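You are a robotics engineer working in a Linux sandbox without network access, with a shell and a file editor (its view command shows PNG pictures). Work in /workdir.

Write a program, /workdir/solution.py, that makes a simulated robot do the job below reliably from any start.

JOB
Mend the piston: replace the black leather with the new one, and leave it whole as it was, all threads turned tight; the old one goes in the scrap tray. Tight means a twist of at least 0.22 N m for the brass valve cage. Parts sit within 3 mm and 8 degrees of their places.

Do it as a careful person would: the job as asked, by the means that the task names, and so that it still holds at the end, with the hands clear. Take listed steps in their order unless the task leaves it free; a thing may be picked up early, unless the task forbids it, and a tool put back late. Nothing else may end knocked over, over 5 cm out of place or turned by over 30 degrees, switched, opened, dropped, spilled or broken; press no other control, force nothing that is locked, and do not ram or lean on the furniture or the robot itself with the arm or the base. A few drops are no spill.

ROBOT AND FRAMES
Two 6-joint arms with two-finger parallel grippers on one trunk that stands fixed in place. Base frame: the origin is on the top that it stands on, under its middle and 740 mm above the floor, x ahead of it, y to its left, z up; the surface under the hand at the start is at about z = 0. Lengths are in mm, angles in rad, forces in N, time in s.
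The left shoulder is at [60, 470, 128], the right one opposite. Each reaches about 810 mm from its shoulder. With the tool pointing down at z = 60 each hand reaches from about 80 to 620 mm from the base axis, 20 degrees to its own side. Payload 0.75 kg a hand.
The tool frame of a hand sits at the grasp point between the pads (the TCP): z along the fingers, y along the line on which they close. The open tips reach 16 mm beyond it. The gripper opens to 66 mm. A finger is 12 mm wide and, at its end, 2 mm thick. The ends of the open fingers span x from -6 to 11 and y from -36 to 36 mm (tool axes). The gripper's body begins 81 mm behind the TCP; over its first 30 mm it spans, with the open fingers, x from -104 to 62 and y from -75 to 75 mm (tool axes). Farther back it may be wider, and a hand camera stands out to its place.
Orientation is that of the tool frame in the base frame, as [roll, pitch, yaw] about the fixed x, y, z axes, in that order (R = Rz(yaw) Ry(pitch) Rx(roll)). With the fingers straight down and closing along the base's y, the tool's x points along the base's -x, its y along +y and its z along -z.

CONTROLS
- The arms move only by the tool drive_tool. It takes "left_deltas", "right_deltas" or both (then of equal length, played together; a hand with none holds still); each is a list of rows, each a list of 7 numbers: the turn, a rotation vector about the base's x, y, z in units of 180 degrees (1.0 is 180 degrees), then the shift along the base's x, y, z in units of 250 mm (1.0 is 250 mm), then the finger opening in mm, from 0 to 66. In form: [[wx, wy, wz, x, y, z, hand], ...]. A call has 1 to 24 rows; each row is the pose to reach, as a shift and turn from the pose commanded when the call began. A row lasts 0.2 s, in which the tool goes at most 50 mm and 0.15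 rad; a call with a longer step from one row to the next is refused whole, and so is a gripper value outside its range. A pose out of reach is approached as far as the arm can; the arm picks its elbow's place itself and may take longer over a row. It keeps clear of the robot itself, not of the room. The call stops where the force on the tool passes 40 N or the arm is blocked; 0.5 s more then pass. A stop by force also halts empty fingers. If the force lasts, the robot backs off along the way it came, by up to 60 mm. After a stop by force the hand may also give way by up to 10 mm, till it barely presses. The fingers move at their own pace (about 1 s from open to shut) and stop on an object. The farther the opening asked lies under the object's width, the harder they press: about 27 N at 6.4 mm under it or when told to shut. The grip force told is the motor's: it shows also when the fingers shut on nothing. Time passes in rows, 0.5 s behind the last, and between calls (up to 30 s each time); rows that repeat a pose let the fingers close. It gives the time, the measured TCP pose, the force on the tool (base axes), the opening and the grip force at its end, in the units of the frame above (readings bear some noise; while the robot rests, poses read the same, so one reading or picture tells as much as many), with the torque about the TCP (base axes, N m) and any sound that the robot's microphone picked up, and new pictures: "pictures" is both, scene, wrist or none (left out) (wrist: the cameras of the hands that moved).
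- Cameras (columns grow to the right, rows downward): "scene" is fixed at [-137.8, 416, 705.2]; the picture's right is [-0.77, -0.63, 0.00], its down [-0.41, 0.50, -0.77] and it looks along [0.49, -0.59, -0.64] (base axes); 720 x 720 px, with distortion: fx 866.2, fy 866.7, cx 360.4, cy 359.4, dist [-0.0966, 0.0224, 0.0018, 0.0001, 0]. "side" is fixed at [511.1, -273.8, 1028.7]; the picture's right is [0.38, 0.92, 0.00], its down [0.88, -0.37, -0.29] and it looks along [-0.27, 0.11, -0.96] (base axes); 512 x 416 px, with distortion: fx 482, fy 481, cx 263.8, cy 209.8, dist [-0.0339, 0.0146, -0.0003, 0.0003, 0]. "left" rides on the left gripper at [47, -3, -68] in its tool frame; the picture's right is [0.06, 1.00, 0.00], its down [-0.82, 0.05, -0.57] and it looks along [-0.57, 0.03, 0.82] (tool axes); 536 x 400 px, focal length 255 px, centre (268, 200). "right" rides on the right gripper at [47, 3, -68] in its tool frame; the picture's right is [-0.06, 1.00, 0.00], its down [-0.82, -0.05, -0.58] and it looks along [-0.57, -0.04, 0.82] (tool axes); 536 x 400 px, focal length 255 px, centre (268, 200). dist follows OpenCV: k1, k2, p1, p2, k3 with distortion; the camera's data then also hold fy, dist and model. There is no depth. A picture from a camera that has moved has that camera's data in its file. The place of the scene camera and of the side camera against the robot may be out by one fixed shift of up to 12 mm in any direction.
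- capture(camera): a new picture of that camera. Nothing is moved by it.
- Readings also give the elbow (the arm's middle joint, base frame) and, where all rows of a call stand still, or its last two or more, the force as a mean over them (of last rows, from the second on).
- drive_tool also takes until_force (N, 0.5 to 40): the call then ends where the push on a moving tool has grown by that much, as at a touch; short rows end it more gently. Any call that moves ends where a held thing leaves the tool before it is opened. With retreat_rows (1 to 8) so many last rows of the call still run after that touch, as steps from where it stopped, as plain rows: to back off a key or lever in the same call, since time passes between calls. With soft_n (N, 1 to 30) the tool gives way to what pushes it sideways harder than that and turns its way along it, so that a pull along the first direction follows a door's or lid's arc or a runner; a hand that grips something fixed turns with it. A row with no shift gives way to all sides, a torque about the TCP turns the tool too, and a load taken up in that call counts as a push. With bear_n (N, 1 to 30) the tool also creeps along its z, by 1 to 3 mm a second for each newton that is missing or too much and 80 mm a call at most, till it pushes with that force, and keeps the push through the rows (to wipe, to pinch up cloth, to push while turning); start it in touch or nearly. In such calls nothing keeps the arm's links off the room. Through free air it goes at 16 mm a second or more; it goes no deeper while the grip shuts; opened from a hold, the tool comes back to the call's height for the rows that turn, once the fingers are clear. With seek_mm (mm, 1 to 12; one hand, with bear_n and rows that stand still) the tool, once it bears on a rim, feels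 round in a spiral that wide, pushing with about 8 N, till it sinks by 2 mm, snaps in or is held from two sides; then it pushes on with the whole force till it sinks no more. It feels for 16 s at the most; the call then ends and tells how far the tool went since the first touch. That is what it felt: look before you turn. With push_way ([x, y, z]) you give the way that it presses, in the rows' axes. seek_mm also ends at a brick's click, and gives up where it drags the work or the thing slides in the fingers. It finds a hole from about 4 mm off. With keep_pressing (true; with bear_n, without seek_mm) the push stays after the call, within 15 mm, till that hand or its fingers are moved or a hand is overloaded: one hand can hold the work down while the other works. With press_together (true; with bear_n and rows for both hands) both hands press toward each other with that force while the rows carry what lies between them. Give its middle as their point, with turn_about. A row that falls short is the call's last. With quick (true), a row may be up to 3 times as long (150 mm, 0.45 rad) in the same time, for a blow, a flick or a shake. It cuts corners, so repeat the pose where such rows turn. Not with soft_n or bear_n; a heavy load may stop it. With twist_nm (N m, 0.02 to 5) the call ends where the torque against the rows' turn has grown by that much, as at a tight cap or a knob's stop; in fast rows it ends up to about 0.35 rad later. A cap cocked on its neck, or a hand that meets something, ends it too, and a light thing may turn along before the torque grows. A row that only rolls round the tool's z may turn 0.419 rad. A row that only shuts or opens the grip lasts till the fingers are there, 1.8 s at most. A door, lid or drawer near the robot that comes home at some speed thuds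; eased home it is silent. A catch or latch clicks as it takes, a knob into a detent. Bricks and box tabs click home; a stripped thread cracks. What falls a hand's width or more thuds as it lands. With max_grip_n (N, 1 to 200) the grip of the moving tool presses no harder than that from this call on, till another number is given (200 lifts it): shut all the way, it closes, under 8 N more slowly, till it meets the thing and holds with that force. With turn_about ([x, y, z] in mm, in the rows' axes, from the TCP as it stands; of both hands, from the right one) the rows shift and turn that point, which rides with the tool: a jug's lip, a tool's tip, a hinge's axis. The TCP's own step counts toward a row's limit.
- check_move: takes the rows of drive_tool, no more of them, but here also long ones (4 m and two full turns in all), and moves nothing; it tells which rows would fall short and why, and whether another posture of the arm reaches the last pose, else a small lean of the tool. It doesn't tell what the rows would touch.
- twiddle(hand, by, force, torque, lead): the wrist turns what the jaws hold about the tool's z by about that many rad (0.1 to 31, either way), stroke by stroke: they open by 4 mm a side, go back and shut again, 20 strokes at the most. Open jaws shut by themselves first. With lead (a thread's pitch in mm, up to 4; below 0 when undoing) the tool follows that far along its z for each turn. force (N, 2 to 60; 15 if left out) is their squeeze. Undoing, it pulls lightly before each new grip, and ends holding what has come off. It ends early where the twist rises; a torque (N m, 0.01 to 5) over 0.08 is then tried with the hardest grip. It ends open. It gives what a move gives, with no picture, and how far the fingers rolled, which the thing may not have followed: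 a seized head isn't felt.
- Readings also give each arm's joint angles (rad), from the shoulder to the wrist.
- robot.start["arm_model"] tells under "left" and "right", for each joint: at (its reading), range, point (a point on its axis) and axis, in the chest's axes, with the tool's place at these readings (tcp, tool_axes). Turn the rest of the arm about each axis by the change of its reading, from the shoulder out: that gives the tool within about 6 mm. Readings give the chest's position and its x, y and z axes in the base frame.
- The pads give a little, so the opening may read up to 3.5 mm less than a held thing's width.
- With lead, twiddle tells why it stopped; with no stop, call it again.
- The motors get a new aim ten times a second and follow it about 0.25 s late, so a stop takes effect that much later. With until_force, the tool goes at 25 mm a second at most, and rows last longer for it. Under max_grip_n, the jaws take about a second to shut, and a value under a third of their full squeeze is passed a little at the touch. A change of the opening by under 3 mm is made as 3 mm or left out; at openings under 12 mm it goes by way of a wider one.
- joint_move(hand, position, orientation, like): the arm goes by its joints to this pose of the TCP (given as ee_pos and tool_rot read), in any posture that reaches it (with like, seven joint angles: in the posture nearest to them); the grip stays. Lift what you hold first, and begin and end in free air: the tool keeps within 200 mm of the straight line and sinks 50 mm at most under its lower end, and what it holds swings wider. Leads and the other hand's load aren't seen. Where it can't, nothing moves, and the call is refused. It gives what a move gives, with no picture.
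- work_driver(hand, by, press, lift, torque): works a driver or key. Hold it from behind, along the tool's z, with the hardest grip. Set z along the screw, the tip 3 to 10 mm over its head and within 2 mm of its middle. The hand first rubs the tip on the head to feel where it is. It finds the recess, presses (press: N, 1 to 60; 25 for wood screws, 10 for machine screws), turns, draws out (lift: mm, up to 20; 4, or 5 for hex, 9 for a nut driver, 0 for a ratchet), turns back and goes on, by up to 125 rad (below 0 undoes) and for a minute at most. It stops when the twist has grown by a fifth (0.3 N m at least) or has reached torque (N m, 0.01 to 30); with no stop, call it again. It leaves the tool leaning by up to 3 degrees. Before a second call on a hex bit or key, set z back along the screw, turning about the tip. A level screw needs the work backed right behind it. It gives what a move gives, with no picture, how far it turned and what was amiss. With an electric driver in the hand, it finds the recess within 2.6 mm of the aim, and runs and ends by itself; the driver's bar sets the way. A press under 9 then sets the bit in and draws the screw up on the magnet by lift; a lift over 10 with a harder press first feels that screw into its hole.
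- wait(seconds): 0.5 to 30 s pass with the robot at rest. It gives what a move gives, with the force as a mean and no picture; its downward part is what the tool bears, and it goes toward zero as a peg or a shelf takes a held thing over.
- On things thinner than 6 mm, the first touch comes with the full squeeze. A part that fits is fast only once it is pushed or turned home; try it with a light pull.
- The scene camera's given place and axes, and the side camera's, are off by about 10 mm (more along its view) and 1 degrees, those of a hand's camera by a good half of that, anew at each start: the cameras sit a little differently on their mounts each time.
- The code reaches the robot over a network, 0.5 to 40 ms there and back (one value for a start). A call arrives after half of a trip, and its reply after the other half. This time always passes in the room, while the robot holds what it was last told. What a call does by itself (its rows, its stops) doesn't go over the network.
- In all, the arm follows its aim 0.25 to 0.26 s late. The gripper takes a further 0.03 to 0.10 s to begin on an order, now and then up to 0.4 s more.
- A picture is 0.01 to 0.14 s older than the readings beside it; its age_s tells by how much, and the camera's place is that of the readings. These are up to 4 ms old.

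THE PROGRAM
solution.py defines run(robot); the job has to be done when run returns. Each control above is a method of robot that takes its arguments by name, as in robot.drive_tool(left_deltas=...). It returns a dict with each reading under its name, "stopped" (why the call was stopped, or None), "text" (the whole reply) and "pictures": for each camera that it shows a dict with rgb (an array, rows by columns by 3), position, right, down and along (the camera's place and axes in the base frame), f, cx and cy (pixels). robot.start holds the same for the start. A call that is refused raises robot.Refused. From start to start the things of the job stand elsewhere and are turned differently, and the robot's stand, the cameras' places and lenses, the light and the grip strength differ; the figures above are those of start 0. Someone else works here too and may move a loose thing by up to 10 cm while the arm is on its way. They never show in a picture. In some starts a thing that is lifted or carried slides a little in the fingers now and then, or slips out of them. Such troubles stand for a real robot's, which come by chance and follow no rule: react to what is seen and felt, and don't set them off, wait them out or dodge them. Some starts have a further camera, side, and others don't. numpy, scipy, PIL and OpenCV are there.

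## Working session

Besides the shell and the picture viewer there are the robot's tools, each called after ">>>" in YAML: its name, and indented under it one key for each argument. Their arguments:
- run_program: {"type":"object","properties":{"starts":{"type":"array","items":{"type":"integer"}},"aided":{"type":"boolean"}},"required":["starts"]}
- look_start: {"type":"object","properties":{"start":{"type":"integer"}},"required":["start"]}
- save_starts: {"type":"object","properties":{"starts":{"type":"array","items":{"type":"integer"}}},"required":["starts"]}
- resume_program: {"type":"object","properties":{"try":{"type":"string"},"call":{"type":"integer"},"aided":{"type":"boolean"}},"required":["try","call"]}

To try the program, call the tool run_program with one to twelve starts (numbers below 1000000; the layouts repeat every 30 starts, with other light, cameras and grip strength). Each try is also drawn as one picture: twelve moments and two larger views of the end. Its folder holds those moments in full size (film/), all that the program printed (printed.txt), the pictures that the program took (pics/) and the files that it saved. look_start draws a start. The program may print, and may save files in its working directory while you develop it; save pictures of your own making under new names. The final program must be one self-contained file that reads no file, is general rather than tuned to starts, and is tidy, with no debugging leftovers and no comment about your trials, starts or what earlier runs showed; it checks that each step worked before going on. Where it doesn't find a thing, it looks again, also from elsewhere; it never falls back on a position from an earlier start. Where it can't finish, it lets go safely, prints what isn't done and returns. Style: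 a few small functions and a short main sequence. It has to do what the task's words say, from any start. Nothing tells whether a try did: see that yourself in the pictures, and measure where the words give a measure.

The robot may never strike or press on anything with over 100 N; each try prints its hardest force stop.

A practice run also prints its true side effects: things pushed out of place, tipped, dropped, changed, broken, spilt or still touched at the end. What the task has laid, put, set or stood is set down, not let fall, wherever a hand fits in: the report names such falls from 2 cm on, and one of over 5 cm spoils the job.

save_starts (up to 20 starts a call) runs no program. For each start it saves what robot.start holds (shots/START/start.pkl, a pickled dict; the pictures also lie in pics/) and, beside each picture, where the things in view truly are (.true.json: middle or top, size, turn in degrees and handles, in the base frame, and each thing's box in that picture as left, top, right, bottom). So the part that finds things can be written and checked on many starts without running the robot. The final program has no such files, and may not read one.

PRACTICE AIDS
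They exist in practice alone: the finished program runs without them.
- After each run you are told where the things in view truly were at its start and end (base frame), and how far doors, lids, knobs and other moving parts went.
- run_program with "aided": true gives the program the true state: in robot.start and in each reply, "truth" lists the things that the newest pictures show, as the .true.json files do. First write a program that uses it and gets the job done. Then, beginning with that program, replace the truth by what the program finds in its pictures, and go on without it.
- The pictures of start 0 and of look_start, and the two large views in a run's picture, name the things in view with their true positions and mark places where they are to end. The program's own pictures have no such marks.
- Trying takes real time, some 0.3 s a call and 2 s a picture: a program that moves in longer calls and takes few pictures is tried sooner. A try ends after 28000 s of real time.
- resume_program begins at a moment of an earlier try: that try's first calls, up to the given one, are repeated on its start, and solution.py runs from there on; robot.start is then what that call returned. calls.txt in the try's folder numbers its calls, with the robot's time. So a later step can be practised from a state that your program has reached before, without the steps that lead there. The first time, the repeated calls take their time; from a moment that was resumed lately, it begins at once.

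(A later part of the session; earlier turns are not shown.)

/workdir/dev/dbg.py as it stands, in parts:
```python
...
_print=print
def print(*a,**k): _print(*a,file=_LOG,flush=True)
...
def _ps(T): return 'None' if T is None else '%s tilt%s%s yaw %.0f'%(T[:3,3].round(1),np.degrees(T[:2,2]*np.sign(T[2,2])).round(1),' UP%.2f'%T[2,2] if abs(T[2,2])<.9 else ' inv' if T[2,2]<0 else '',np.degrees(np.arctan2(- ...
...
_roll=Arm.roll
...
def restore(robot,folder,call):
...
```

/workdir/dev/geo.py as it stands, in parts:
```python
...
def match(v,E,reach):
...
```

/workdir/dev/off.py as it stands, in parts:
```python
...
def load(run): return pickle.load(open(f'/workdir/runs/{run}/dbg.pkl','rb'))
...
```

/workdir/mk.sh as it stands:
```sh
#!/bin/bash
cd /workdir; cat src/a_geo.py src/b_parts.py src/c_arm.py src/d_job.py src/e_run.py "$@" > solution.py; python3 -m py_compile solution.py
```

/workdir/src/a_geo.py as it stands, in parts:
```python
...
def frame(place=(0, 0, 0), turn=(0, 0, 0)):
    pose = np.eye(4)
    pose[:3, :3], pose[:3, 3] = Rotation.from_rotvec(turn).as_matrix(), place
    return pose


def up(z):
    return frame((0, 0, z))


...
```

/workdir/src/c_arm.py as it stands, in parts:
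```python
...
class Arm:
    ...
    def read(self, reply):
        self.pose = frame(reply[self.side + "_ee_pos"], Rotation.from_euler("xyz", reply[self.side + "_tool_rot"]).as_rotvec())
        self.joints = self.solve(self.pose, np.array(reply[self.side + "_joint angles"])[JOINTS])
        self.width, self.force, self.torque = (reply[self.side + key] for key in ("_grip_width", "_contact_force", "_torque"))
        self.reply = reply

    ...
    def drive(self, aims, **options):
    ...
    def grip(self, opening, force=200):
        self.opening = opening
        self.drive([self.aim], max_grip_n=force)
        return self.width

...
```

View /workdir/pics/s.jpg

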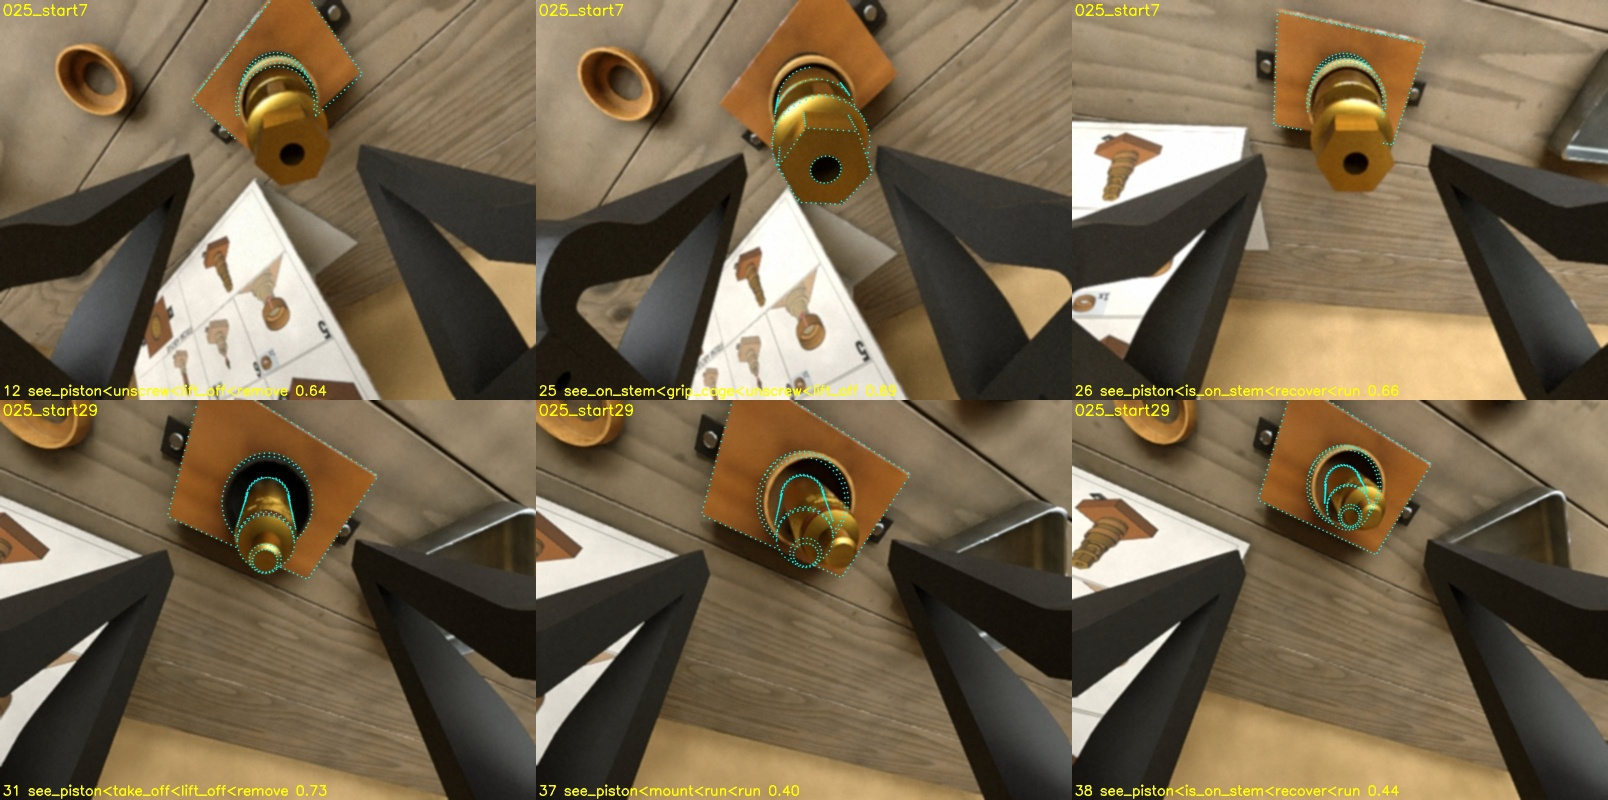

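```bash
cd /workdir && cat dev/mv.py; cat > dev/t17.py <<'E'
exec(open('/workdir/dev/off.py').read())
r,t0,t1=sys.argv[1],float(sys.argv[2]),float(sys.argv[3])
D=load(r)
for m in D['moves']:
    if t0<=m['t']<=t1:
        tr={t['name']:t for t in m['truth'] or [] if 'centre' in t}
        print('%.0f %-22s'%(m['t'],m['who'][:22]),'goal',m['goal'][:3,3].round(1),'miss',(m['pose'][:3,3]-m['goal'][:3,3]).round(1),'F',m['F'],'w',m['w'],tr.get('brass poppet',{}).get('centre'))
E
python3 dev/t17.py 025_start29 440 487
```

```text
import sys,pickle,glob; sys.path.insert(0,'src')
from a_geo import *
np.set_printoptions(precision=1,suppress=True,linewidth=220)
D=pickle.load(open(glob.glob(f'runs/{sys.argv[1]}/dbg.pkl')[0],'rb')); t0,t1=float(sys.argv[2]),float(sys.argv[3]); names=sys.argv[4:]
for m in D['moves']:
    if t0<=m['t']<=t1:
        g=gap(m['goal'],m['pose']); s=gap(m['start'],m['goal'])
        print('%.0f %s z%.1f step %.1f/%.1f miss'%(m['t'],m['who'][:22],m['pose'][2,3],size(s[:3]),np.degrees(size(s[3:]))),g[:3],np.degrees(g[3:]),'F',np.array(m['F']).round(),'Tz %.2f w%.1f'%(m['T'][2],m['w']),[(t['centre'],t['tilt'],t['yaw']) for t in m['truth'] or [] if 'centre' in t and any(n in t['name'] for n in names)] or '')
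if not names:
  for v in D['views']: print(v['n'],[(t['centre'],t['tilt']) for t in v['truth'] or [] if 'cage' in t['name']],end='; ')
442 pick_up<fetch<mount    goal [ 200.6 -342.    49.8] miss [ 0.3  1.2 -0.9] F [0.1, 0.2, -8.1] w 50.6 [295.0, -120.0, 109.0]
444 travel<thread_on<mount goal [ 200.9 -340.8  173. ] miss [ 1.   0.6 -0.8] F [1.1, 1.2, -7.2] w 50.6 [295.0, -120.0, 109.0]
447 travel<thread_on<mount goal [ 293.2 -116.6  173. ] miss [ 0.1 -1.5 -5.7] F [-7.3, -9.9, -4.6] w 50.6 [295.0, -120.0, 109.0]
448 settle<travel<thread_o goal [ 293.2 -116.6  160.3] miss [-0.1  0.8  2.1] F [1.1, 0.6, 5.1] w 50.6 [295.0, -120.0, 109.0]
449 settle<travel<thread_o goal [ 293.2 -116.6  160.3] miss [-0.6  0.1 -0.5] F [1.5, 2.2, 4.5] w 50.6 [295.0, -120.0, 109.0]
451 settle<thread_on<mount goal [ 288.7 -118.4  155.8] miss [ 0.5 -0.4 -2.4] F [9.8, 13.0, 1.4] w 50.6 [295.0, -120.0, 109.0]
452 lower<thread_on<mount  goal [ 288.6 -118.2  151.1] miss [0.1 0.5 0. ] F [8.8, 12.3, 1.4] w 50.6 [295.0, -120.0, 109.0]
454 lower<thread_on<mount  goal [ 288.4 -118.   146.3] miss [-0.1 -0.1  0.1] F [8.5, 12.5, 0.8] w 50.6 [295.0, -120.0, 109.0]
455 lower<thread_on<mount  goal [ 288.2 -117.8  141.6] miss [-0.7 -1.1 -0.9] F [4.8, 5.9, 3.4] w 50.6 [295.0, -120.0, 109.0]
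456 lower<thread_on<mount  goal [ 288.1 -117.6  136.8] miss [-0.1 -0.6  2.9] F [1.3, 0.9, 3.9] w 50.6 [295.0, -120.0, 109.0]
457 lower<thread_on<mount  goal [ 288.  -117.5  134.2] miss [ 0.  -0.9  1. ] F [1.2, 2.4, 4.1] w 50.6 [295.0, -120.0, 109.0]
458 lower<thread_on<mount  goal [ 287.9 -117.4  131.5] miss [0.1 0.4 1.6] F [0.9, 1.0, 4.4] w 50.6 [295.0, -120.0, 109.0]
459 lower<thread_on<mount  goal [ 287.8 -117.3  128.8] miss [-0.3 -0.6  0.1] F [1.2, 2.0, 5.5] w 50.6 [295.0, -120.0, 109.0]
460 lower<thread_on<mount  goal [ 287.7 -117.2  126.2] miss [ 0.2 -0.6 -0.1] F [1.5, 0.5, 5.4] w 50.6 [295.0, -119.0, 109.0]
461 lower<thread_on<mount  goal [ 287.6 -117.1  123.5] miss [ 1.3 -0.2  0.7] F [1.3, -0.1, 4.7] w 52.1 [295.0, -119.0, 109.0]
462 lower<thread_on<mount  goal [ 287.5 -117.   120.8] miss [ 1.2 -0.1 -0.9] F [1.7, 1.5, 5.4] w 53.7 [295.0, -119.0, 109.0]
463 lower<thread_on<mount  goal [ 287.3 -116.7  115.2] miss [ 1.  -1.1  0.4] F [1.5, 0.2, 5.2] w 53.7 [295.0, -120.0, 109.0]
464 lower<thread_on<mount  goal [ 287.1 -116.5  109.6] miss [ 1.5 -1.  -0.2] F [2.6, 0.8, 4.9] w 53.7 [295.0, -119.0, 109.0]
465 lower<thread_on<mount  goal [ 286.9 -116.3  103.9] miss [ 1.1 -1.8 -0.1] F [3.3, 0.4, 5.1] w 53.7 [294.0, -119.0, 109.0]
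466 lower<thread_on<mount  goal [ 286.7 -116.1   98.3] miss [ 0.6 -0.5 -1. ] F [3.0, 0.2, 6.5] w 53.7 [292.0, -117.0, 110.0]
468 lower<thread_on<mount  goal [ 286.6 -115.8   92.7] miss [ 0.  -0.8  0.6] F [2.6, -0.5, 4.5] w 53.7 [291.0, -117.0, 110.0]
469 lower<thread_on<mount  goal [ 286.4 -115.6   87. ] miss [ 0.6 -0.5  0.7] F [2.4, -0.6, 6.7] w 53.7 [291.0, -116.0, 110.0]
470 lower<thread_on<mount  goal [ 286.2 -115.4   81.4] miss [ 1.  -0.7 -0.1] F [2.9, -1.7, 6.1] w 53.7 [291.0, -115.0, 110.0]
471 lower<thread_on<mount  goal [ 286.  -115.2   75.7] miss [ 1.5 -1.1 -0.1] F [2.9, -1.6, 6.4] w 53.7 [291.0, -115.0, 110.0]
472 lower<thread_on<mount  goal [ 285.8 -114.9   70.1] miss [ 2.2 -1.6  0.2] F [3.5, -2.4, 6.9] w 53.7 [291.0, -115.0, 110.0]
473 lower<thread_on<mount  goal [ 285.6 -114.7   64.5] miss [ 2.5 -2.2 -0.5] F [4.8, -3.5, 7.4] w 53.7 [291.0, -115.0, 110.0]
474 lower<thread_on<mount  goal [ 285.5 -114.6   63. ] miss [ 2.7 -2.4  0.5] F [4.3, -4.1, 7.0] w 53.7 [291.0, -115.0, 110.0]
475 lower<thread_on<mount  goal [ 285.5 -114.6   61.5] miss [ 3.1 -2.3 -0.7] F [5.2, -6.3, 5.6] w 53.7 [292.0, -115.0, 110.0]
476 lower<thread_on<mount  goal [ 285.4 -114.5   60. ] miss [ 3.5 -2.7 -0.7] F [12.1, 1.9, 3.3] w 53.7 [293.0, -117.0, 110.0]
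478 lower<thread_on<mount  goal [ 285.4 -114.5   58.5] miss [ 3.5 -3.   0.1] F [6.5, -7.6, 9.6] w 53.9 [293.0, -119.0, 109.0]
480 thread_on<mount<run    goal [ 285.5 -113.6   72.4] miss [-2.9  2.3 -6.5] F [4.3, -6.4, -8.4] w 66.0 [290.0, -109.0, 111.0]
482 settle<travel<see_pist goal [ 291.1 -117.   151.3] miss [-16.4  16.8   0.2] F [-1.1, 2.3, -6.8] w 65.8 [288.0, -108.0, 111.0]
483 settle<travel<see_pist goal [ 291.1 -117.   151.3] miss [ 0.3 -0.7  2.3] F [7.9, 10.7, 0.4] w 65.8 [288.0, -108.0, 111.0]
484 settle<travel<see_pist goal [ 291.1 -117.   151.3] miss [ 0.  -1.2  2.1] F [1.1, 2.7, 4.2] w 65.8 [288.0, -108.0, 111.0]
485 settle<travel<see_pist goal [ 291.1 -117.   151.3] miss [ 0.4 -0.7  1.2] F [-0.4, 1.0, 4.8] w 65.8 [288.0, -108.0, 111.0]
```

```bash
cd /workdir && python3 - <<'E'
import pickle,numpy as np
np.set_printoptions(precision=1,suppress=True,linewidth=200)
D=pickle.load(open('/workdir/runs/025_start7/dbg.pkl','rb'))
for i,v in enumerate(D['views'][5:34]):
    tr={t['name']:t for t in v['truth'] or [] if 'centre' in t}
    print(i+5,v['who'][:20],v['pose'][:3,3],[(tr[k]['centre'],tr[k]['yaw'],tr[k]['tilt']) for k in ('piston body','brass valve cage') if k in tr])
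for m in D['moves']:
    if 245<m['t']<300: print('%.0f %-22s'%(m['t'],m['who'][:22]),'goal',m['goal'][:3,3].round(1),'miss',(m['pose'][:3,3]-m['goal'][:3,3]).round(1),'F',m['F'],'w',m['w'])
E
grep -n "STOPPED" runs/025_start7/log.txt | cut -c130-300; sed -n 118,121p runs/025_start7/calls.txt | cut -c1-300
```

```text
5 see_piston<find_pist [ 342.7 -182.8  190.3] [([345.0, -170.0, 61.0], -90.0, 0), ([345.0, -170.0, 116.0], -90.0, 0)]
6 see_piston<unscrew<l [ 339.6 -180.2  191.7] [([345.0, -170.0, 61.0], -90.0, 0), ([345.0, -170.0, 116.0], -90.0, 0)]
7 grip_cage<unscrew<li [ 344.8 -182.3  177.1] [([345.0, -170.0, 61.0], -90.0, 0), ([345.0, -170.0, 116.0], -90.0, 0)]
8 grip_cage<unscrew<li [ 346.8 -180.4  169.4] [([345.0, -170.0, 61.0], -90.0, 0), ([345.0, -170.0, 117.0], 89.0, 0)]
9 grip_cage<unscrew<li [ 345.7 -181.7  169.9] [([344.0, -170.0, 61.0], -90.0, 0), ([344.0, -170.0, 118.0], -93.0, 0)]
10 grip_cage<unscrew<li [ 345.9 -180.4  171.1] [([345.0, -170.0, 61.0], -90.0, 0), ([345.0, -170.0, 119.0], 85.0, 0)]
11 grip_cage<unscrew<li [ 345.9 -181.9  173.9] [([345.0, -170.0, 61.0], -90.0, 0), ([345.0, -170.0, 120.0], -98.0, 0)]
12 grip_cage<unscrew<li [ 345.9 -180.4  173.1] [([344.0, -170.0, 61.0], -90.0, 0), ([344.0, -170.0, 121.0], 79.0, 0)]
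13 grip_cage<unscrew<li [ 345.9 -181.5  174.7] [([345.0, -170.0, 61.0], -90.0, 0), ([345.0, -170.0, 122.0], -103.0, 0)]
14 grip_cage<unscrew<li [ 346.7 -180.   176.9] [([345.0, -170.0, 61.0], -90.0, 0), ([345.0, -170.0, 123.0], 76.0, 0)]
15 grip_cage<unscrew<li [ 345.7 -181.1  175.6] [([345.0, -170.0, 61.0], -90.0, 0), ([345.0, -170.0, 124.0], -105.0, 0)]
16 grip_cage<unscrew<li [ 346.4 -180.6  177. ] [([345.0, -170.0, 61.0], -90.0, 0), ([344.0, -170.0, 124.0], 74.0, 0)]
17 grip_cage<unscrew<li [ 346.2 -181.5  178.3] [([345.0, -170.0, 61.0], -90.0, 0), ([344.0, -170.0, 124.0], -106.0, 0)]
18 grip_cage<unscrew<li [ 345.8 -182.1  177.3] [([345.0, -170.0, 61.0], -89.0, 0), ([344.0, -170.0, 124.0], 72.0, 0)]
19 grip_cage<unscrew<li [ 345.8 -180.7  177.5] [([345.0, -170.0, 61.0], -88.0, 0), ([345.0, -170.0, 124.0], -110.0, 0)]
20 see_piston<is_on_ste [ 344.7 -180.7  195.4] [([345.0, -170.0, 61.0], -90.0, 0), ([345.0, -170.0, 124.0], -111.0, 0)]
21 see_piston<unscrew<l [ 345.  -175.9  191.7] [([345.0, -170.0, 61.0], -90.0, 0), ([345.0, -170.0, 124.0], -111.0, 0)]
22 grip_cage<unscrew<li [ 349.8 -177.1  172.7] [([345.0, -170.0, 61.0], -90.0, 0), ([345.0, -170.0, 124.0], -111.0, 0)]
23 see_piston<is_on_ste [ 347.4 -175.6  193. ] [([345.0, -170.0, 61.0], -90.0, 0), ([345.0, -170.0, 124.0], -111.0, 0)]
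24 see_piston<unscrew<l [ 346.3 -174.8  193.1] [([345.0, -170.0, 61.0], -90.0, 0), ([345.0, -170.0, 124.0], -111.0, 0)]
25 grip_cage<unscrew<li [ 345.8 -176.8  173.3] [([345.0, -170.0, 61.0], -90.0, 0), ([345.0, -170.0, 124.0], -111.0, 0)]
26 see_piston<is_on_ste [ 346.4 -176.9  191.8] [([345.0, -170.0, 61.0], -90.0, 0), ([345.0, -170.0, 124.0], -113.0, 0)]
27 see_piston<unscrew<l [ 348.8 -174.4  192.5] [([345.0, -170.0, 61.0], -90.0, 0), ([345.0, -170.0, 124.0], -113.0, 0)]
28 grip_cage<unscrew<li [ 348.2 -174.7  174.1] [([345.0, -170.0, 61.0], -90.0, 0), ([345.0, -170.0, 124.0], -113.0, 0)]
29 see_piston<is_on_ste [ 349.4 -173.9  192.2] [([345.0, -170.0, 61.0], -90.0, 0), ([345.0, -170.0, 124.0], -111.0, 0)]
30 see_piston<unscrew<l [ 348.2 -173.2  194. ] [([345.0, -170.0, 61.0], -90.0, 0), ([345.0, -170.0, 124.0], -111.0, 0)]
31 grip_cage<unscrew<li [ 348.  -174.4  172.5] [([345.0, -170.0, 61.0], -90.0, 0), ([345.0, -170.0, 124.0], -111.0, 0)]
32 see_piston<is_on_ste [ 346.2 -173.5  191.8] [([350.0, -166.0, 64.0], -89.0, 10), ([358.0, -159.0, 126.0], -110.0, 10)]
33 overview<find<recove [ 279.  -246.1  337.6] [([350.0, -166.0, 64.0], -89.0, 10), ([358.0, -159.0, 126.0], -110.0, 10)]
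247 settle<grip_cage<unscr goal [ 345.7 -181.3  168.7] miss [0.6 1.7 2.7] F [5.0, 5.7, 0.0] w 51.7
248 settle<grip_cage<unscr goal [ 345.7 -181.3  168.7] miss [-0.8  0.2 -1.4] F [9.0, 9.0, 2.6] w 51.7
249 settle<grip_cage<unscr goal [ 345.7 -181.3  168.7] miss [0.1 0.9 0.2] F [-1.5, -1.6, -5.8] w 51.7
266 settle<grip_cage<unscr goal [ 345.6 -181.3  177.7] miss [1.  1.1 4.4] F [1.2, 2.4, -1.6] w 52.1
266 settle<grip_cage<unscr goal [ 345.6 -181.3  177.7] miss [-1.2 -1.3 -3.3] F [-0.5, -1.0, 1.4] w 52.1
267 settle<grip_cage<unscr goal [ 345.6 -181.3  177.7] miss [ 0.1  0.5 -0.5] F [-1.1, -2.0, -6.7] w 52.1
270 settle<grip_cage<unscr goal [ 345.7 -181.3  168.2] miss [-0.7  0.6  1.3] F [7.6, 8.2, 2.9] w 52.1
271 settle<grip_cage<unscr goal [ 345.7 -181.3  168.2] miss [-0.2 -0.3  0.7] F [7.4, 8.6, 2.9] w 52.1
280 back_off<recover<run   goal [ 345.4 -186.2  279.2] miss [ 2.9  2.9 -0.4] F [-8.2, -8.4, -8.5] w 65.7
283 travel<see_piston<is_o goal [ 345.2 -181.3  210. ] miss [-0.9 -2.8  1.7] F [1.8, 3.0, 5.1] w 65.7
284 settle<travel<see_pist goal [ 345.2 -181.3  195.9] miss [-0.4  0.5 -0.1] F [1.3, 1.8, 4.1] w 65.7
287 travel<see_piston<unsc goal [ 344.7 -180.7  210. ] miss [ 0.   0.5 -2. ] F [-1.7, -1.2, -7.0] w 65.7
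290 travel<see_piston<unsc goal [ 346.  -175.7  210. ] miss [ 0.9 -0.4  0.7] F [-8.3, -9.0, -5.6] w 65.7
291 settle<travel<see_pist goal [ 346.  -175.7  192.9] miss [-0.9  0.  -1.1] F [9.4, 9.5, 3.0] w 65.7
293 settle<grip_cage<unscr goal [ 348.5 -176.3  173.4] miss [-1.1  0.   3.4] F [2.1, 1.8, 5.0] w 65.7
294 settle<grip_cage<unscr goal [ 348.5 -176.3  173.4] miss [ 1.2 -0.9 -0.8] F [-6.5, -7.5, -3.0] w 65.7
297 settle<grip_cage<unscr goal [ 348.4 -176.5  168.9] miss [-0.  -0.7 -2.6] F [4.5, 3.4, 5.0] w 65.7
298 settle<grip_cage<unscr goal [ 348.4 -176.5  168.9] miss [ 0.8  0.2 -0.1] F [-7.7, -7.1, -5.9] w 65.7
l<unscrew<lift_off<remove [ 345.5 -183.3  169.1] tilt[ 0.1 -1.5] inv yaw 69 [-2.9, -1.9, -2.2] 0.0
l<unscrew<lift_off<remove [ 353.7 -173.4  169. ] tilt[-0.7  0.6] inv yaw 40 [-3.5, -3.9, -2.4] 0.0
ll<unscrew<lift_off<remove [ 351.4 -181.8  168.6] tilt[0.3 0.3] inv yaw 99 [-2.5, -3.5, -1.3] 0.0
ll<unscrew<lift_off<remove [ 353.8 -179.2  167.3] tilt[-0.3  0.8] inv yaw 137 [-3.0, -3.9, -1.9] 0.0
l<unscrew<lift_off<remove [ 346.4 -174.7  167.7] tilt[-1.4  2.5] inv yaw 52 [-3.4, -4.7, -1.9] 0.0
118 271.1 s drive_tool
119 272.2 s drive_tool
120 274.6 s drive_tool
121 276.1 s drive_tool
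```

```bash
cd /workdir && cat > dev/x2.py <<'E'

def run(robot):
    job=restore(robot,'025_start7',16); a=job.right; a.aim=a.pose; a.opening=52; ims=[]
    def shot(tag):
        r=robot.capture(camera='right'); im=r['pictures']['right']['rgb'][...,::-1].copy(); cv2.putText(im,tag,(5,390),0,.6,(0,255,255),2); ims.append(im)
        print(tag,_ps(a.pose),a.width,a.force,a.torque,[(t['centre'],t['yaw'],t['tilt']) for t in r.get('truth') or [] if 'cage' in t['name']])
    shot('open'); a.grip(0); shot('shut')
    for i in range(7):
        try: _roll(a,.4)
        except Trouble as e: print(e)
        shot('roll %d w%.1f'%(i,a.width))
    cv2.imwrite('sheet.jpg',np.vstack([np.hstack(ims[i:i+3]) for i in (0,3,6)])); _print(open('log.txt').read())
E
./mk.sh dev/dbg.py dev/x2.py
cat > dev/t18.py <<'E'
exec(open('/workdir/dev/off.py').read())
import re
X=[];Y=[]
for f in sorted(glob.glob('/workdir/runs/02[2-5]_start*/log.txt')):
    r=f.split('/')[-2]
    try: D=load(r)
    except Exception: continue
    rows=[]
    for l in open(f):
        m=re.match(r'\s+\[\d+/v(\d+)\] see_piston<(\w+)\S* m=(\S+) \[(.*?)\] tilt\[(.*?)\]',l)
        if m:
            v=D['views'][int(m[1])]
            if m[2] in('survey','find_piston','take_off','mount') and float(m[3])>.6: rows.append((v['pose'][2,3],*np.array(m[4].split(),float),*np.array(m[5].split(),float),*v['pose'][:2,3]))
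    a=np.array(rows)
    if len(a)<6: continue
    t=np.radians(np.median(a[a[:,0]<200,4:6],axis=0))
    # seen axis at the look's height
    ax=a[:,1:3]+np.radians(a[:,4:6])*(a[:,:1]-a[:,3:4])
    sl=np.polyfit(a[:,0],a[:,1:3],1)[0]; s2=np.polyfit(a[:,0],ax,1)[0]
    print(r,'tilt',np.degrees(t).round(1),'base slope',np.degrees(sl).round(1),'axis-at-hand slope',np.degrees(s2).round(1),'tilt sd',a[:,4:6].std(0).round(1))
    X.append(np.degrees(t));Y.append(np.degrees(t+sl))
X=np.array(X);Y=np.array(Y)
for k in (0,1): print('true direction vs tilt',np.polyfit(X[:,k],Y[:,k],1),'sd',Y[:,k].std(),(Y-X)[:,k].std())
E
python3 dev/t18.py
```

```text
022_start0 tilt [-0.5  0.4] base slope [ 0.7 -0.9] axis-at-hand slope [-1.   0.2] tilt sd [0.2 0.2]
022_start1 tilt [-1.   0.3] base slope [ 1.5 -0.6] axis-at-hand slope [-0.5  0.1] tilt sd [0.4 0.2]
022_start11 tilt [-1.2  0.4] base slope [ 1.2 -1. ] axis-at-hand slope [-1.1  0.3] tilt sd [0.4 0.3]
022_start13 tilt [-1.9 -1.7] base slope [2. 1.] axis-at-hand slope [-0.  -0.5] tilt sd [0.  0.2]
022_start3 tilt [ 0.7 -2.3] base slope [-1.2  3. ] axis-at-hand slope [-2.2  0.1] tilt sd [0.3 0.3]
024_start11 tilt [-1.2  0.6] base slope [ 1.1 -1.1] axis-at-hand slope [-0.7  0.8] tilt sd [0.3 0.3]
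024_start13 tilt [-1.8 -1.3] base slope [2.1 1.1] axis-at-hand slope [-0.5 -0.6] tilt sd [0.2 0.3]
024_start18 tilt [ 2.  -0.4] base slope [-1.9  0.3] axis-at-hand slope [ 0.6 -0.1] tilt sd [0.3 0.1]
024_start20 tilt [ 1.4 -0.2] base slope [-1.9  1.1] axis-at-hand slope [-0.2 -0.2] tilt sd [0.5 0.3]
024_start22 tilt [-1.1  0.5] base slope [ 1.1 -0.7] axis-at-hand slope [-0.5  0.8] tilt sd [0.4 0.3]
024_start3 tilt [ 0.6 -2.4] base slope [-0.7  3.2] axis-at-hand slope [-1.1  0.2] tilt sd [0.5 0.4]
025_start10 tilt [-1.8 -0.4] base slope [ 1.9 -0.2] axis-at-hand slope [-0.3 -0.6] tilt sd [0.4 0.2]
025_start13 tilt [-1.8 -1.7] base slope [1.6 0.8] axis-at-hand slope [ 2.3 -2. ] tilt sd [0.5 0.4]
025_start20 tilt [ 1.2 -0.3] base slope [-1.7  0.9] axis-at-hand slope [-1.3  0.3] tilt sd [0.5 0.3]
025_start22 tilt [-0.7  0.8] base slope [ 1.2 -0.5] axis-at-hand slope [-0.6  0.9] tilt sd [0.2 0.5]
025_start6 tilt [-1.3  1.9] base slope [ 1.6 -1.8] axis-at-hand slope [-0.3 -0.5] tilt sd [0.3 0.3]
025_start8 tilt [-1.1 -0.4] base slope [1.  1.2] axis-at-hand slope [-1.8  0.6] tilt sd [0.5 0.5]
025_start9 tilt [-3.  0.] base slope [ 3.4 -0.2] axis-at-hand slope [-0.2 -0.2] tilt sd [0.3 0.3]
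true direction vs tilt [-0.13 -0.08] sd 0.3106208369194612 1.4894216845737613
true direction vs tilt [-0.08 -0.06] sd 0.5511594420594986 1.3301197736262254
```

>>> resume_program:
  try: "025_start7"
  call: 118
  aided: true

```text
start 7: the program ran to its end; ended at 280 s after 17 calls; force stops 0; side effects: piston cage is still touched; picture: runs/026_start7/film.png
truly, at the start (base frame, mm): piston body middle [345.0, -170.0, 61.0], turned -90.0 degrees; new leather middle [230.0, -282.0, 9.0], turned -48.0 degrees; brass spacer ring middle [345.0, -170.0, 55.0], turned -90.0 degrees; new leather middle [345.0, -170.0, 77.0], turned -90.0 degrees; brass poppet middle [345.0, -170.0, 109.0], turned -90.0 degrees; brass valve cage middle [345.0, -170.0, 116.0], turned -90.0 degrees; black leather middle [345.0, -170.0, 47.0], turned -90.0 degrees; scrap tray top [318.0, 138.0, 4.0], turned 3.0 degrees; piston leaflet middle [531.0, -459.0, 133.0], turned -82.0 degrees; scrap tray middle [318.0, 138.0, 15.0], turned -87.0 degrees
truly, at the end (base frame, mm): piston body middle [345.0, -166.0, 62.0], turned -90.0 degrees; new leather middle [230.0, -282.0, 9.0], turned -48.0 degrees; brass spacer ring middle [345.0, -167.0, 56.0], turned -90.0 degrees; new leather middle [346.0, -165.0, 78.0], turned -90.0 degrees; brass poppet middle [346.0, -161.0, 110.0], turned -92.0 degrees; brass valve cage middle [345.0, -160.0, 125.0], turned -111.0 degrees; black leather middle [345.0, -167.0, 48.0], turned -91.0 degrees; scrap tray top [318.0, 138.0, 4.0], turned 3.0 degrees; piston leaflet middle [531.0, -459.0, 133.0], turned -82.0 degrees; scrap tray middle [318.0, 138.0, 15.0], turned -87.0 degrees
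open [ 345.6 -181.8  168.8] tilt[-0.9 -0.4] inv yaw -23 52.1 [6.9, 7.8, 3.4] [-0.26, 0.16, 0.01] [([345.0, -170.0, 124.0], -110.0, 0)]
shut [ 345.7 -181.8  168.9] tilt[-1.  -0.7] inv yaw -23 30.8 [9.0, 10.3, 4.0] [-0.2, 0.17, -0.02] [([344.0, -175.0, 125.0], -110.0, 3)]
roll 0 w33.4 [ 345.1 -181.9  168.7] tilt[-0.3 -1.2] inv yaw -4 33.4 [3.1, 5.4, 0.0] [0.26, -0.21, -0.68] [([345.0, -176.0, 125.0], -109.0, 3)]
  STOPPED call 19 stopped in row 2 (right hand): the held thing left the tool; the commanded pose is now the measured one roll<run<_run_code<_run_module_as_main [ 341.9 -182.2  169. ] tilt[ 0.4 -1. ] inv yaw 23 [-2.8, -2.1, -2.0] 0.0
stopped in row 2 (right hand): the held thing left the tool; the commanded pose is now the measured one
roll 1 w0.0 [ 341.9 -182.2  169. ] tilt[ 0.4 -1. ] inv yaw 23 0.0 [-2.8, -2.1, -2.0] [0.17, -0.23, 0.01] [([355.0, -166.0, 125.0], -110.0, 6)]
roll 2 w0.0 [ 341.3 -181.9  169. ] tilt[ 0.6 -1. ] inv yaw 45 0.0 [-1.8, -0.7, -0.2] [-0.04, -0.08, -0.01] [([354.0, -163.0, 126.0], -110.0, 6)]
roll 3 w0.0 [ 341.6 -182.9  169.2] tilt[ 1.1 -1.4] inv yaw 68 0.0 [-1.0, -1.3, -0.2] [-0.02, -0.12, -0.03] [([352.0, -162.0, 126.0], -110.0, 6)]
roll 4 w0.0 [ 341.1 -184.   169.3] tilt[ 1.4 -1.1] inv yaw 91 0.0 [-7.2, -7.3, -4.0] [0.12, -0.15, -0.03] [([350.0, -161.0, 125.0], -110.0, 6)]
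roll 5 w0.0 [ 340.5 -184.9  169.6] tilt[ 2.1 -0.8] inv yaw 114 0.0 [-8.8, -9.4, -5.2] [0.13, -0.22, -0.01] [([347.0, -160.0, 125.0], -111.0, 6)]
roll 6 w0.0 [ 341.4 -185.2  169.6] tilt[ 2.  -0.6] inv yaw 137 0.0 [-7.8, -9.1, -3.7] [0.25, -0.13, -0.04] [([345.0, -160.0, 125.0], -111.0, 5)]
```

```bash
cd /workdir && cat > dev/x2.py <<'E'

def run(robot):
    job=restore(robot,'025_start7',16); a=job.right; a.aim=a.pose; a.opening=52
    def shot(tag):
        r=robot.capture(camera='right')
        print(tag,_ps(a.pose),a.width,a.force,a.torque,[(t['centre'],t['yaw'],t['tilt']) for t in r.get('truth') or [] if 'cage' in t['name'] or 'body' in t['name']])
    a.drive([frame((0,5,0))@a.aim]*2); a.grip(0); shot('shut')
    for i in range(8):
        a.drive([up(3)@a.aim]*2); shot('up')
    _print(open('log.txt').read())
E
./mk.sh dev/dbg.py dev/x2.py
```

```text
(no output)
```

>>> resume_program:
  try: "025_start7"
  call: 118
  aided: true

```text
start 7: the program ran to its end; ended at 281 s after 19 calls; force stops 0; side effects: piston cage is still touched; picture: runs/027_start7/film.png
truly, at the start (base frame, mm): piston body middle [345.0, -170.0, 61.0], turned -90.0 degrees; new leather middle [230.0, -282.0, 9.0], turned -48.0 degrees; brass spacer ring middle [345.0, -170.0, 55.0], turned -90.0 degrees; new leather middle [345.0, -170.0, 77.0], turned -90.0 degrees; brass poppet middle [345.0, -170.0, 109.0], turned -90.0 degrees; brass valve cage middle [345.0, -170.0, 116.0], turned -90.0 degrees; black leather middle [345.0, -170.0, 47.0], turned -90.0 degrees; scrap tray top [318.0, 138.0, 4.0], turned 3.0 degrees; piston leaflet middle [531.0, -459.0, 133.0], turned -82.0 degrees; scrap tray middle [318.0, 138.0, 15.0], turned -87.0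 degrees
truly, at the end (base frame, mm): piston body middle [345.0, -171.0, 61.0], turned -88.0 degrees; new leather middle [230.0, -282.0, 9.0], turned -48.0 degrees; brass spacer ring middle [345.0, -171.0, 55.0], turned -88.0 degrees; new leather middle [345.0, -171.0, 77.0], turned -88.0 degrees; brass poppet middle [344.0, -173.0, 110.0], turned -89.0 degrees; brass valve cage middle [344.0, -174.0, 142.0], turned -110.0 degrees; black leather middle [345.0, -171.0, 47.0], turned -88.0 degrees; scrap tray top [318.0, 138.0, 4.0], turned 3.0 degrees; piston leaflet middle [531.0, -459.0, 133.0], turned -82.0 degrees; scrap tray middle [318.0, 138.0, 15.0], turned -87.0 degrees
shut [ 344.4 -180.5  169.1] tilt[-0.9 -0.5] inv yaw -23 30.8 [-2.3, -1.9, -0.1] [-0.06, -0.01, 0.0] [([345.0, -172.0, 62.0], -88.0, 3), ([344.0, -175.0, 125.0], -110.0, 3)]
up [ 344.3 -180.6  169.2] tilt[-0.8 -0.4] inv yaw -23 30.8 [-6.0, -6.1, -8.2] [0.29, -0.39, -0.01] [([345.0, -172.0, 62.0], -88.0, 3), ([344.0, -175.0, 125.0], -110.0, 3)]
up [ 344.1 -179.8  172.3] tilt[-0.7 -0.5] inv yaw -23 30.8 [-6.0, -7.3, -8.8] [0.17, -0.3, 0.04] [([345.0, -171.0, 61.0], -88.0, 2), ([344.0, -174.0, 128.0], -110.0, 3)]
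up [ 343.8 -180.3  174.5] tilt[-0.7 -0.2] inv yaw -23 30.8 [-5.2, -5.8, -9.6] [0.17, -0.23, 0.0] [([344.0, -171.0, 62.0], -88.0, 2), ([344.0, -175.0, 130.0], -110.0, 2)]
up [ 344.1 -179.7  178.1] tilt[-0.7 -0.2] inv yaw -23 30.8 [-5.1, -5.8, -10.2] [0.18, -0.26, 0.01] [([345.0, -171.0, 61.0], -88.0, 2), ([344.0, -174.0, 134.0], -110.0, 3)]
up [ 344.2 -179.8  179.9] tilt[-0.5 -0.2] inv yaw -23 30.8 [-4.3, -4.9, -9.4] [0.19, -0.27, 0.0] [([345.0, -171.0, 61.0], -88.0, 2), ([344.0, -174.0, 135.0], -110.0, 2)]
up [ 343.8 -179.9  181.1] tilt[-0.5 -0.1] inv yaw -23 30.8 [-3.6, -3.7, -10.3] [0.21, -0.3, -0.02] [([344.0, -171.0, 62.0], -88.0, 2), ([344.0, -175.0, 137.0], -110.0, 2)]
up [ 344.1 -179.9  184.4] tilt[-0.4 -0. ] inv yaw -23 30.8 [-4.1, -3.3, -10.2] [0.19, -0.3, 0.01] [([344.0, -171.0, 61.0], -88.0, 2), ([344.0, -174.0, 140.0], -110.0, 2)]
up [ 344.4 -179.7  186.8] tilt[-0.4 -0. ] inv yaw -23 30.8 [-3.6, -3.4, -9.2] [0.19, -0.26, 0.02] [([345.0, -171.0, 61.0], -88.0, 2), ([344.0, -174.0, 142.0], -110.0, 2)]
```

```bash
cd /workdir && echo == 20; awk '/^scrap/{f=1} f' runs/025_start20/log.txt | cut -c1-175 | head -24; grep -n "set down\|Setback" runs/025_start20/log.txt | cut -c1-100 | head -12; for s in 28 2 5; do echo == $s; awk '/^KNOCKED/{f=1} f' runs/025_start$s/log.txt | grep -v "^Setback" | cut -c1-175 | head -24; done
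```

```text
== 20
scrap black leather call 667 t=912
  [62/v53] spot_tray<see_tray<is_in_tray m=0.69 [463.2 154.2  -4.8] tilt[-0.3 -2.2] yaw -109  0.4s
  [63/v53] is_in_tray<scrap<run m=0.69 [463.2 154.2  -4.8] tilt[-0.3 -2.2] yaw -109  0.6s
  [64/v54] spot<find<scrap m=0.82 [212.5  19.1  -3.4] tilt[-1.8 -1.6] yaw 0 stances [0.82, 0, 0] 0.3s
  -> roomiest [212.5  16.7  17.6] tilt[-1.8 -1.6] inv yaw -71 crowding 0
  [65/v55] spot<pick_up<fetch m=0.79 [191.2  13.6  -0.9] tilt[-2.8 -1.5] yaw 0 stances [0.79, 0, 0] 0.1s
  -> roomiest [190.8  11.1  20. ] tilt[-2.8 -1.5] inv yaw -74 crowding 0
  [66/v56] spot<pick_up<fetch m=0.72 [191.5  12.9   0.8] tilt[-2.6 -1.2] yaw 0 stances [0.72, 0, 0] 0.2s
  -> roomiest [191.1  10.6  21.7] tilt[-2.6 -1.2] inv yaw -74 crowding 0
  -> width 53.1
  [67/v57] spot_tray<see_tray<scrap m=0.57 [570.5  77.2  -4. ] tilt[ 0.7 -2.5] yaw -90  0.4s
  [68/v58] spot_tray<find_tray<see_tray m=0.37 [597.  137.8   0.7] tilt[0.1 0. ] yaw 4  4.5s
  [69/v59] spot_tray<find_tray<see_tray m=0.54 [606.5 153.5  -0.2] tilt[ 1.  -0.4] yaw -90  5.0s
  [70/v60] spot_tray<find_tray<see_tray m=0.73 [ 289.1 -135.8   13.2] tilt[-2.  -1.3] yaw -88  4.5s
  [71/v61] spot_tray<see_tray<scrap m=0.50 [ 394.5 -185.4    2.2] tilt[-0.4  0.4] yaw -55  0.4s
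  [72/v62] spot_tray<find_tray<see_tray m=0.45 [587.8 110.6   1.8] tilt[-0.7  0.4] yaw -90  4.1s
  [73/v63] spot_tray<find_tray<see_tray m=0.49 [608.3 139.7  -3.2] tilt[ 1.  -0.4] yaw -90  4.8s
  [74/v64] spot_tray<find_tray<see_tray m=0.73 [ 289.3 -143.2   12.8] tilt[-1.9 -2.1] yaw -88  4.7s
  [75/v65] spot_tray<see_tray<scrap m=0.43 [ 393.  -154.    -0.8] tilt[-0.1  0.3] yaw -115  0.5s
  [76/v66] spot_tray<find_tray<see_tray m=0.43 [603.8 154.6   5.8] tilt[-2.7  2.2] yaw -93  4.7s
  [77/v67] spot_tray<find_tray<see_tray m=0.53 [606.8 139.3   0.4] tilt[ 0.9 -0.5] yaw -90  5.0s
  [78/v68] spot_tray<find_tray<see_tray m=0.70 [ 286.9 -108.9    5.8] tilt[-0.  -0.7] yaw -88  4.9s
  [79/v69] spot_tray<find_tray<see_tray m=0.51 [608.   24.6   2.7] tilt[-1.3  0.2] yaw -90  4.9s
  [80/v70] spot_tray<find_tray<see_tray m=0.96 [486.7 171.8  -3.3] tilt[-1.2 -2.6] yaw -106  4.9s
37:  -> set down [ 394.2 -169.6   -0.4] tilt[ 1.4 -1.1] yaw 42 over ground 0.9
45:  -> set down [  80.1 -214.4   -2.2] tilt[1.8 0.2] yaw 86 over ground -3.3
53:  -> set down [350.2 -34.4  -0.9] tilt[ 1.3 -0.6] yaw 37 over ground 0.7
61:  -> set down [184.7  11.7   0. ] tilt[ 1.5 -0.4] yaw 75 over ground 2.2
149:Setback: the scrap tray is not seen clearly.
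161:Setback: the black leather is not seen in the hand.
176:Setback: the scrap tray is not seen clearly.
196:Setback: the scrap tray is not seen clearly.
222:Setback: the scrap tray was not found.
251:Setback: the scrap tray is not seen clearly.
285:Setback: the scrap tray is not seen clearly.
== 28
KNOCKED 138
  [25/v20] spot<find<knock m=0.70 [  68.7 -213.8   30.5] tilt[-26.6  50.3] UP-0.12 yaw -62 stances [0.57, 0.58, 0.7] 3.4s
  [26/v21] spot<find<knock m=0.67 [  65.3 -210.5   30. ] tilt[-25.3  51.2] UP-0.08 yaw -64 stances [0.59, 0.52, 0.67] 9.5s
TRUTH [([78.0, -264.0, 22.0], 92)]
  -> roomiest [ 110.2 -292.3   24.7] tilt[ 17.3 -32.6] UP-0.76 yaw -62 crowding 43
  SHORT call 146 ["right hand out of reach, approached as far as the arm can: row 8 (row 8: the arm would meet the robot's body; short by 17.0 mm and 0.017 rad)"] move<settle<
recover valve cage call 146 t=319
  [27/v22] spot<find<recover m=0.72 [  69.9 -214.4   25. ] tilt[-26.2  50.9] UP-0.05 yaw -63 stances [0.58, 0.67, 0.72] 3.7s
  -> roomiest [ 110.8 -293.8   24.8] tilt[ 16.9 -32.8] UP-0.76 yaw -63 crowding 44
  SHORT call 154 ["right hand out of reach, approached as far as the arm can: row 8 (row 8: the arm would meet the robot's body; short by 18.0 mm and 0.0 rad)"] move<settle<tr
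recover valve cage call 154 t=345
  [28/v23] spot<find<recover m=0.70 [  69.3 -214.4   26.7] tilt[-26.3  50.6] UP-0.10 yaw -63 stances [0.59, 0.63, 0.7] 3.3s
  [29/v24] spot<find<recover m=0.52 [  71.7 -234.4   -1.8] tilt[-3.2 -1.7] yaw 26 stances [0.58, 0.6, 0.61] 8.2s
  -> roomiest [ 110.3 -293.4   22.9] tilt[ 17.  -32.8] UP-0.76 yaw -63 crowding 43
  SHORT call 164 ["right hand out of reach, approached as far as the arm can: row 8 (row 8: the arm would meet the robot's body; short by 19.0 mm and 0.0 rad)"] move<settle<tr
recover valve cage call 164 t=381
  [30/v25] spot<find<recover m=0.71 [  69.9 -213.9   26.2] tilt[-26.1  50.8] UP-0.08 yaw -63 stances [0.59, 0.57, 0.71] 3.2s
  -> roomiest [ 110.6 -293.3   23.8] tilt[ 16.9 -32.8] UP-0.76 yaw -63 crowding 44
  SHORT call 172 ["right hand out of reach, approached as far as the arm can: row 8 (row 8: the arm would meet the robot's body; short by 19.0 mm and 0.0 rad)"] move<settle<tr
recover valve cage call 172 t=406
  [31/v26] spot<find<recover m=0.68 [  69.3 -213.8   26.8] tilt[-26.5  50.5] UP-0.09 yaw -62 stances [0.6, 0.6, 0.68] 3.0s
  [32/v27] spot<find<recover m=0.64 [  65.5 -210.7   29.8] tilt[-25.8  50.9] UP-0.09 yaw -63 stances [0.61, 0.68, 0.64] 7.5s
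  -> roomiest [ 110.7 -292.7   23.7] tilt[ 17.1 -32.7] UP-0.76 yaw -62 crowding 43
  SHORT call 182 ["right hand out of reach, approached as far as the arm can: row 8 (row 8: the arm would meet the robot's body; short by 17.0 mm and 0.0 rad)"] move<settle<tr
== 2
KNOCKED 148
  [24/v20] spot<find<knock m=0.66 [ 178.5 -229.4   26.6] tilt[56.2  9.4] UP-0.10 yaw -171 stances [0.49, 0.45, 0.66] 3.7s
  [25/v21] spot<find<knock m=0.73 [ 185.7 -225.3   35.3] tilt[56.2  7.9] UP-0.14 yaw -172 stances [0.42, 0.47, 0.73] 9.7s
TRUTH [([108.0, -216.0, 22.0], 92)]
  -> roomiest [  97.9 -237.6   28.4] tilt[-36.6  -5.1] UP-0.76 yaw -172 crowding 0
  [26/v22] spot<pick_up<fetch m=0.54 [ 168.6 -196.7   34.4] tilt[56.  11.4] UP-0.06 yaw -169 stances [0.31, 0.37, 0.54] 4.2s
  [27/v23] spot<find<pick_up m=0.69 [ 179.5 -229.6   25.5] tilt[56.2  8.7] UP-0.12 yaw -171 stances [0.47, 0.37, 0.69] 4.5s
  [28/v24] spot<find<pick_up m=0.69 [ 184.9 -224.7   37.5] tilt[56.2  7.6] UP-0.14 yaw -173 stances [0.42, 0.46, 0.69] 10.4s
  -> roomiest [  91.7 -243.2   19.5] tilt[-36.5  -5.6] UP-0.76 yaw -171 crowding 0
  [29/v25] spot<pick_up<fetch m=0.47 [ 167.4 -196.3   35. ] tilt[56.  11.6] UP-0.06 yaw -168 stances [0.21, 0.44, 0.47] 3.5s
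  [30/v26] spot<find<pick_up m=0.74 [ 180.8 -228.5   25.2] tilt[56.2  8.1] UP-0.14 yaw -172 stances [0.45, 0.4, 0.74] 4.2s
  -> roomiest [  93.1 -241.2   18.1] tilt[-36.5  -5.3] UP-0.76 yaw -172 crowding 0
  [31/v27] spot<pick_up<fetch m=0.47 [ 168.1 -205.    36.3] tilt[56.2 10.7] UP-0.06 yaw -169 stances [0.23, 0.33, 0.47] 4.0s
  [32/v28] spot<find<pick_up m=0.63 [ 181.8 -235.5   19.4] tilt[56.4  8. ] UP-0.11 yaw -172 stances [0.43, 0.4, 0.63] 4.1s
  [33/v29] spot<find<pick_up m=0.64 [ 186.9 -228.6   37.1] tilt[55.9  8.6] UP-0.16 yaw -172 stances [0.48, 0.52, 0.64] 12.0s
  [34/v30] spot<find<pick_up m=0.61 [ 172.  -239.5   17.7] tilt[-56.8  -7.5] UP0.00 yaw -172 stances [0.44, 0.46, 0.61] 2.2s
  -> roomiest [  99.5 -242.1   28.6] tilt[-36.5  -5.6] UP-0.76 yaw -171 crowding 0
  [35/v31] spot<pick_up<fetch m=0.51 [ 169.5 -203.5   34.5] tilt[56.1 11. ] UP-0.06 yaw -169 stances [0.3, 0.33, 0.51] 4.2s
  [36/v32] spot<find<pick_up m=0.67 [ 180.9 -236.5   27.1] tilt[56.3  7.5] UP-0.14 yaw -173 stances [0.44, 0.38, 0.67] 4.3s
  [37/v33] spot<find<pick_up m=0.67 [ 185.4 -229.3   36.8] tilt[56.2  9. ] UP-0.12 yaw -171 stances [0.49, 0.44, 0.67] 10.2s
  -> roomiest [  93.  -248.2   20. ] tilt[-36.6  -4.9] UP-0.76 yaw -172 crowding 0
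  [38/v34] spot<pick_up<fetch m=0.53 [ 168.3 -200.4   33.9] tilt[56.1 11.3] UP-0.05 yaw -169 stances [0.25, 0.31, 0.53] 3.6s
  [39/v35] spot<find<pick_up m=0.67 [ 181.7 -233.7   27.2] tilt[56.1  8.7] UP-0.14 yaw -172 stances [0.48, 0.47, 0.67] 4.0s
  [40/v36] spot<find<pick_up m=0.65 [ 188.  -226.5   29.6] tilt[56.3  8.6] UP-0.11 yaw -171 stances [0.45, 0.48, 0.65] 15.0s
== 5
KNOCKED 142
  [25/v20] spot<find<knock m=0.71 [ 262.  -253.    18.6] tilt[ 48.2 -30.8] UP-0.04 yaw 147 stances [0.48, 0.5, 0.71] 1.9s
TRUTH [([216.0, -217.0, 22.0], 92)]
  -> roomiest [ 186.7 -204.9   19.1] tilt[-31.1  19.9] UP-0.76 yaw 147 crowding 33
  [26/v21] spot<pick_up<fetch m=0.58 [ 262.2 -241.9   24.4] tilt[ 48.1 -30.9] UP-0.06 yaw 147 stances [0.32, 0.37, 0.58] 4.5s
  -> roomiest [ 187.1 -193.6   23.3] tilt[-31.  20.] UP-0.76 yaw 147 crowding 39
  [27/v22] spot<pick_up<fetch m=0.56 [ 261.9 -241.3   27.6] tilt[ 48.3 -30.6] UP-0.07 yaw 148 stances [0.3, 0.39, 0.56] 4.0s
  -> roomiest [ 186.5 -193.5   26.2] tilt[-31.2  19.8] UP-0.76 yaw 148 crowding 37
  [28/v23] see_held<park<fetch m=0.59 [ 259.4 -239.7  134.4] tilt[ 48.1 -30.7] UP-0.09 yaw 147 held [69.9  1.  52.1] tilt[47.2  0.3] UP-0.57 yaw 0 oval 0.000 0.2s
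  -> roomiest [ 338.  -301.    88.7] tilt[-37.8  -5.3] UP-0.75 yaw 11 crowding 0
  [29/v24] see_held<park<fetch m=0.57 [ 321. -307.   28.] tilt[12.7  4.9] yaw 11 held [70.3  1.2 51.4] tilt[47.2  0.4] UP-0.57 yaw 0 oval 0.000 0.2s
  contact set_down<park z=91.0 goal z=81.5
  -> set down [ 324.4 -307.4    5.7] tilt[12.3  5.1] yaw 12 over ground 7.1
  [30/v25] spot<park<fetch m=0.66 [ 331.2 -309.3   -0.6] tilt[-0.8  1.6] yaw 10 stances [0.66, 0.38, 0] 0.8s
  -> roomiest [ 329.9 -306.7   89.3] tilt[-0.8  1.6] inv yaw 10 crowding 0
  [31/v26] spot<pick_up<fetch m=0.74 [ 327.5 -312.8   -2.1] tilt[-0.1  2.1] yaw 70 stances [0.74, 0.53, 0] 0.7s
  -> roomiest [ 327.3 -309.6   87.9] tilt[-0.1  2.1] inv yaw 10 crowding 0
FETCHED
  -> roomiest [ 228.4 -286.5   89.2] tilt[-1.   2.2] inv yaw 47 crowding 0
  [32/v27] see_held<park<topple m=0.77 [ 227.7 -288.9   24.5] tilt[-0.3  2.1] yaw 47 held [ 0.1  0.6 88.5] tilt[0.  0.4] inv yaw 0 oval 0.000 0.2s
  contact set_down<park z=86.4 goal z=80.7
  -> set down [ 230.3 -288.6   -2.1] tilt[-1.2  1.6] yaw 47 over ground -1.8
  [33/v28] spot<park<topple m=0.77 [ 230.7 -290.9   -2.9] tilt[-0.8  2. ] yaw 46 stances [0.77, 0.44, 0] 0.7s
KNOCKED 217
```

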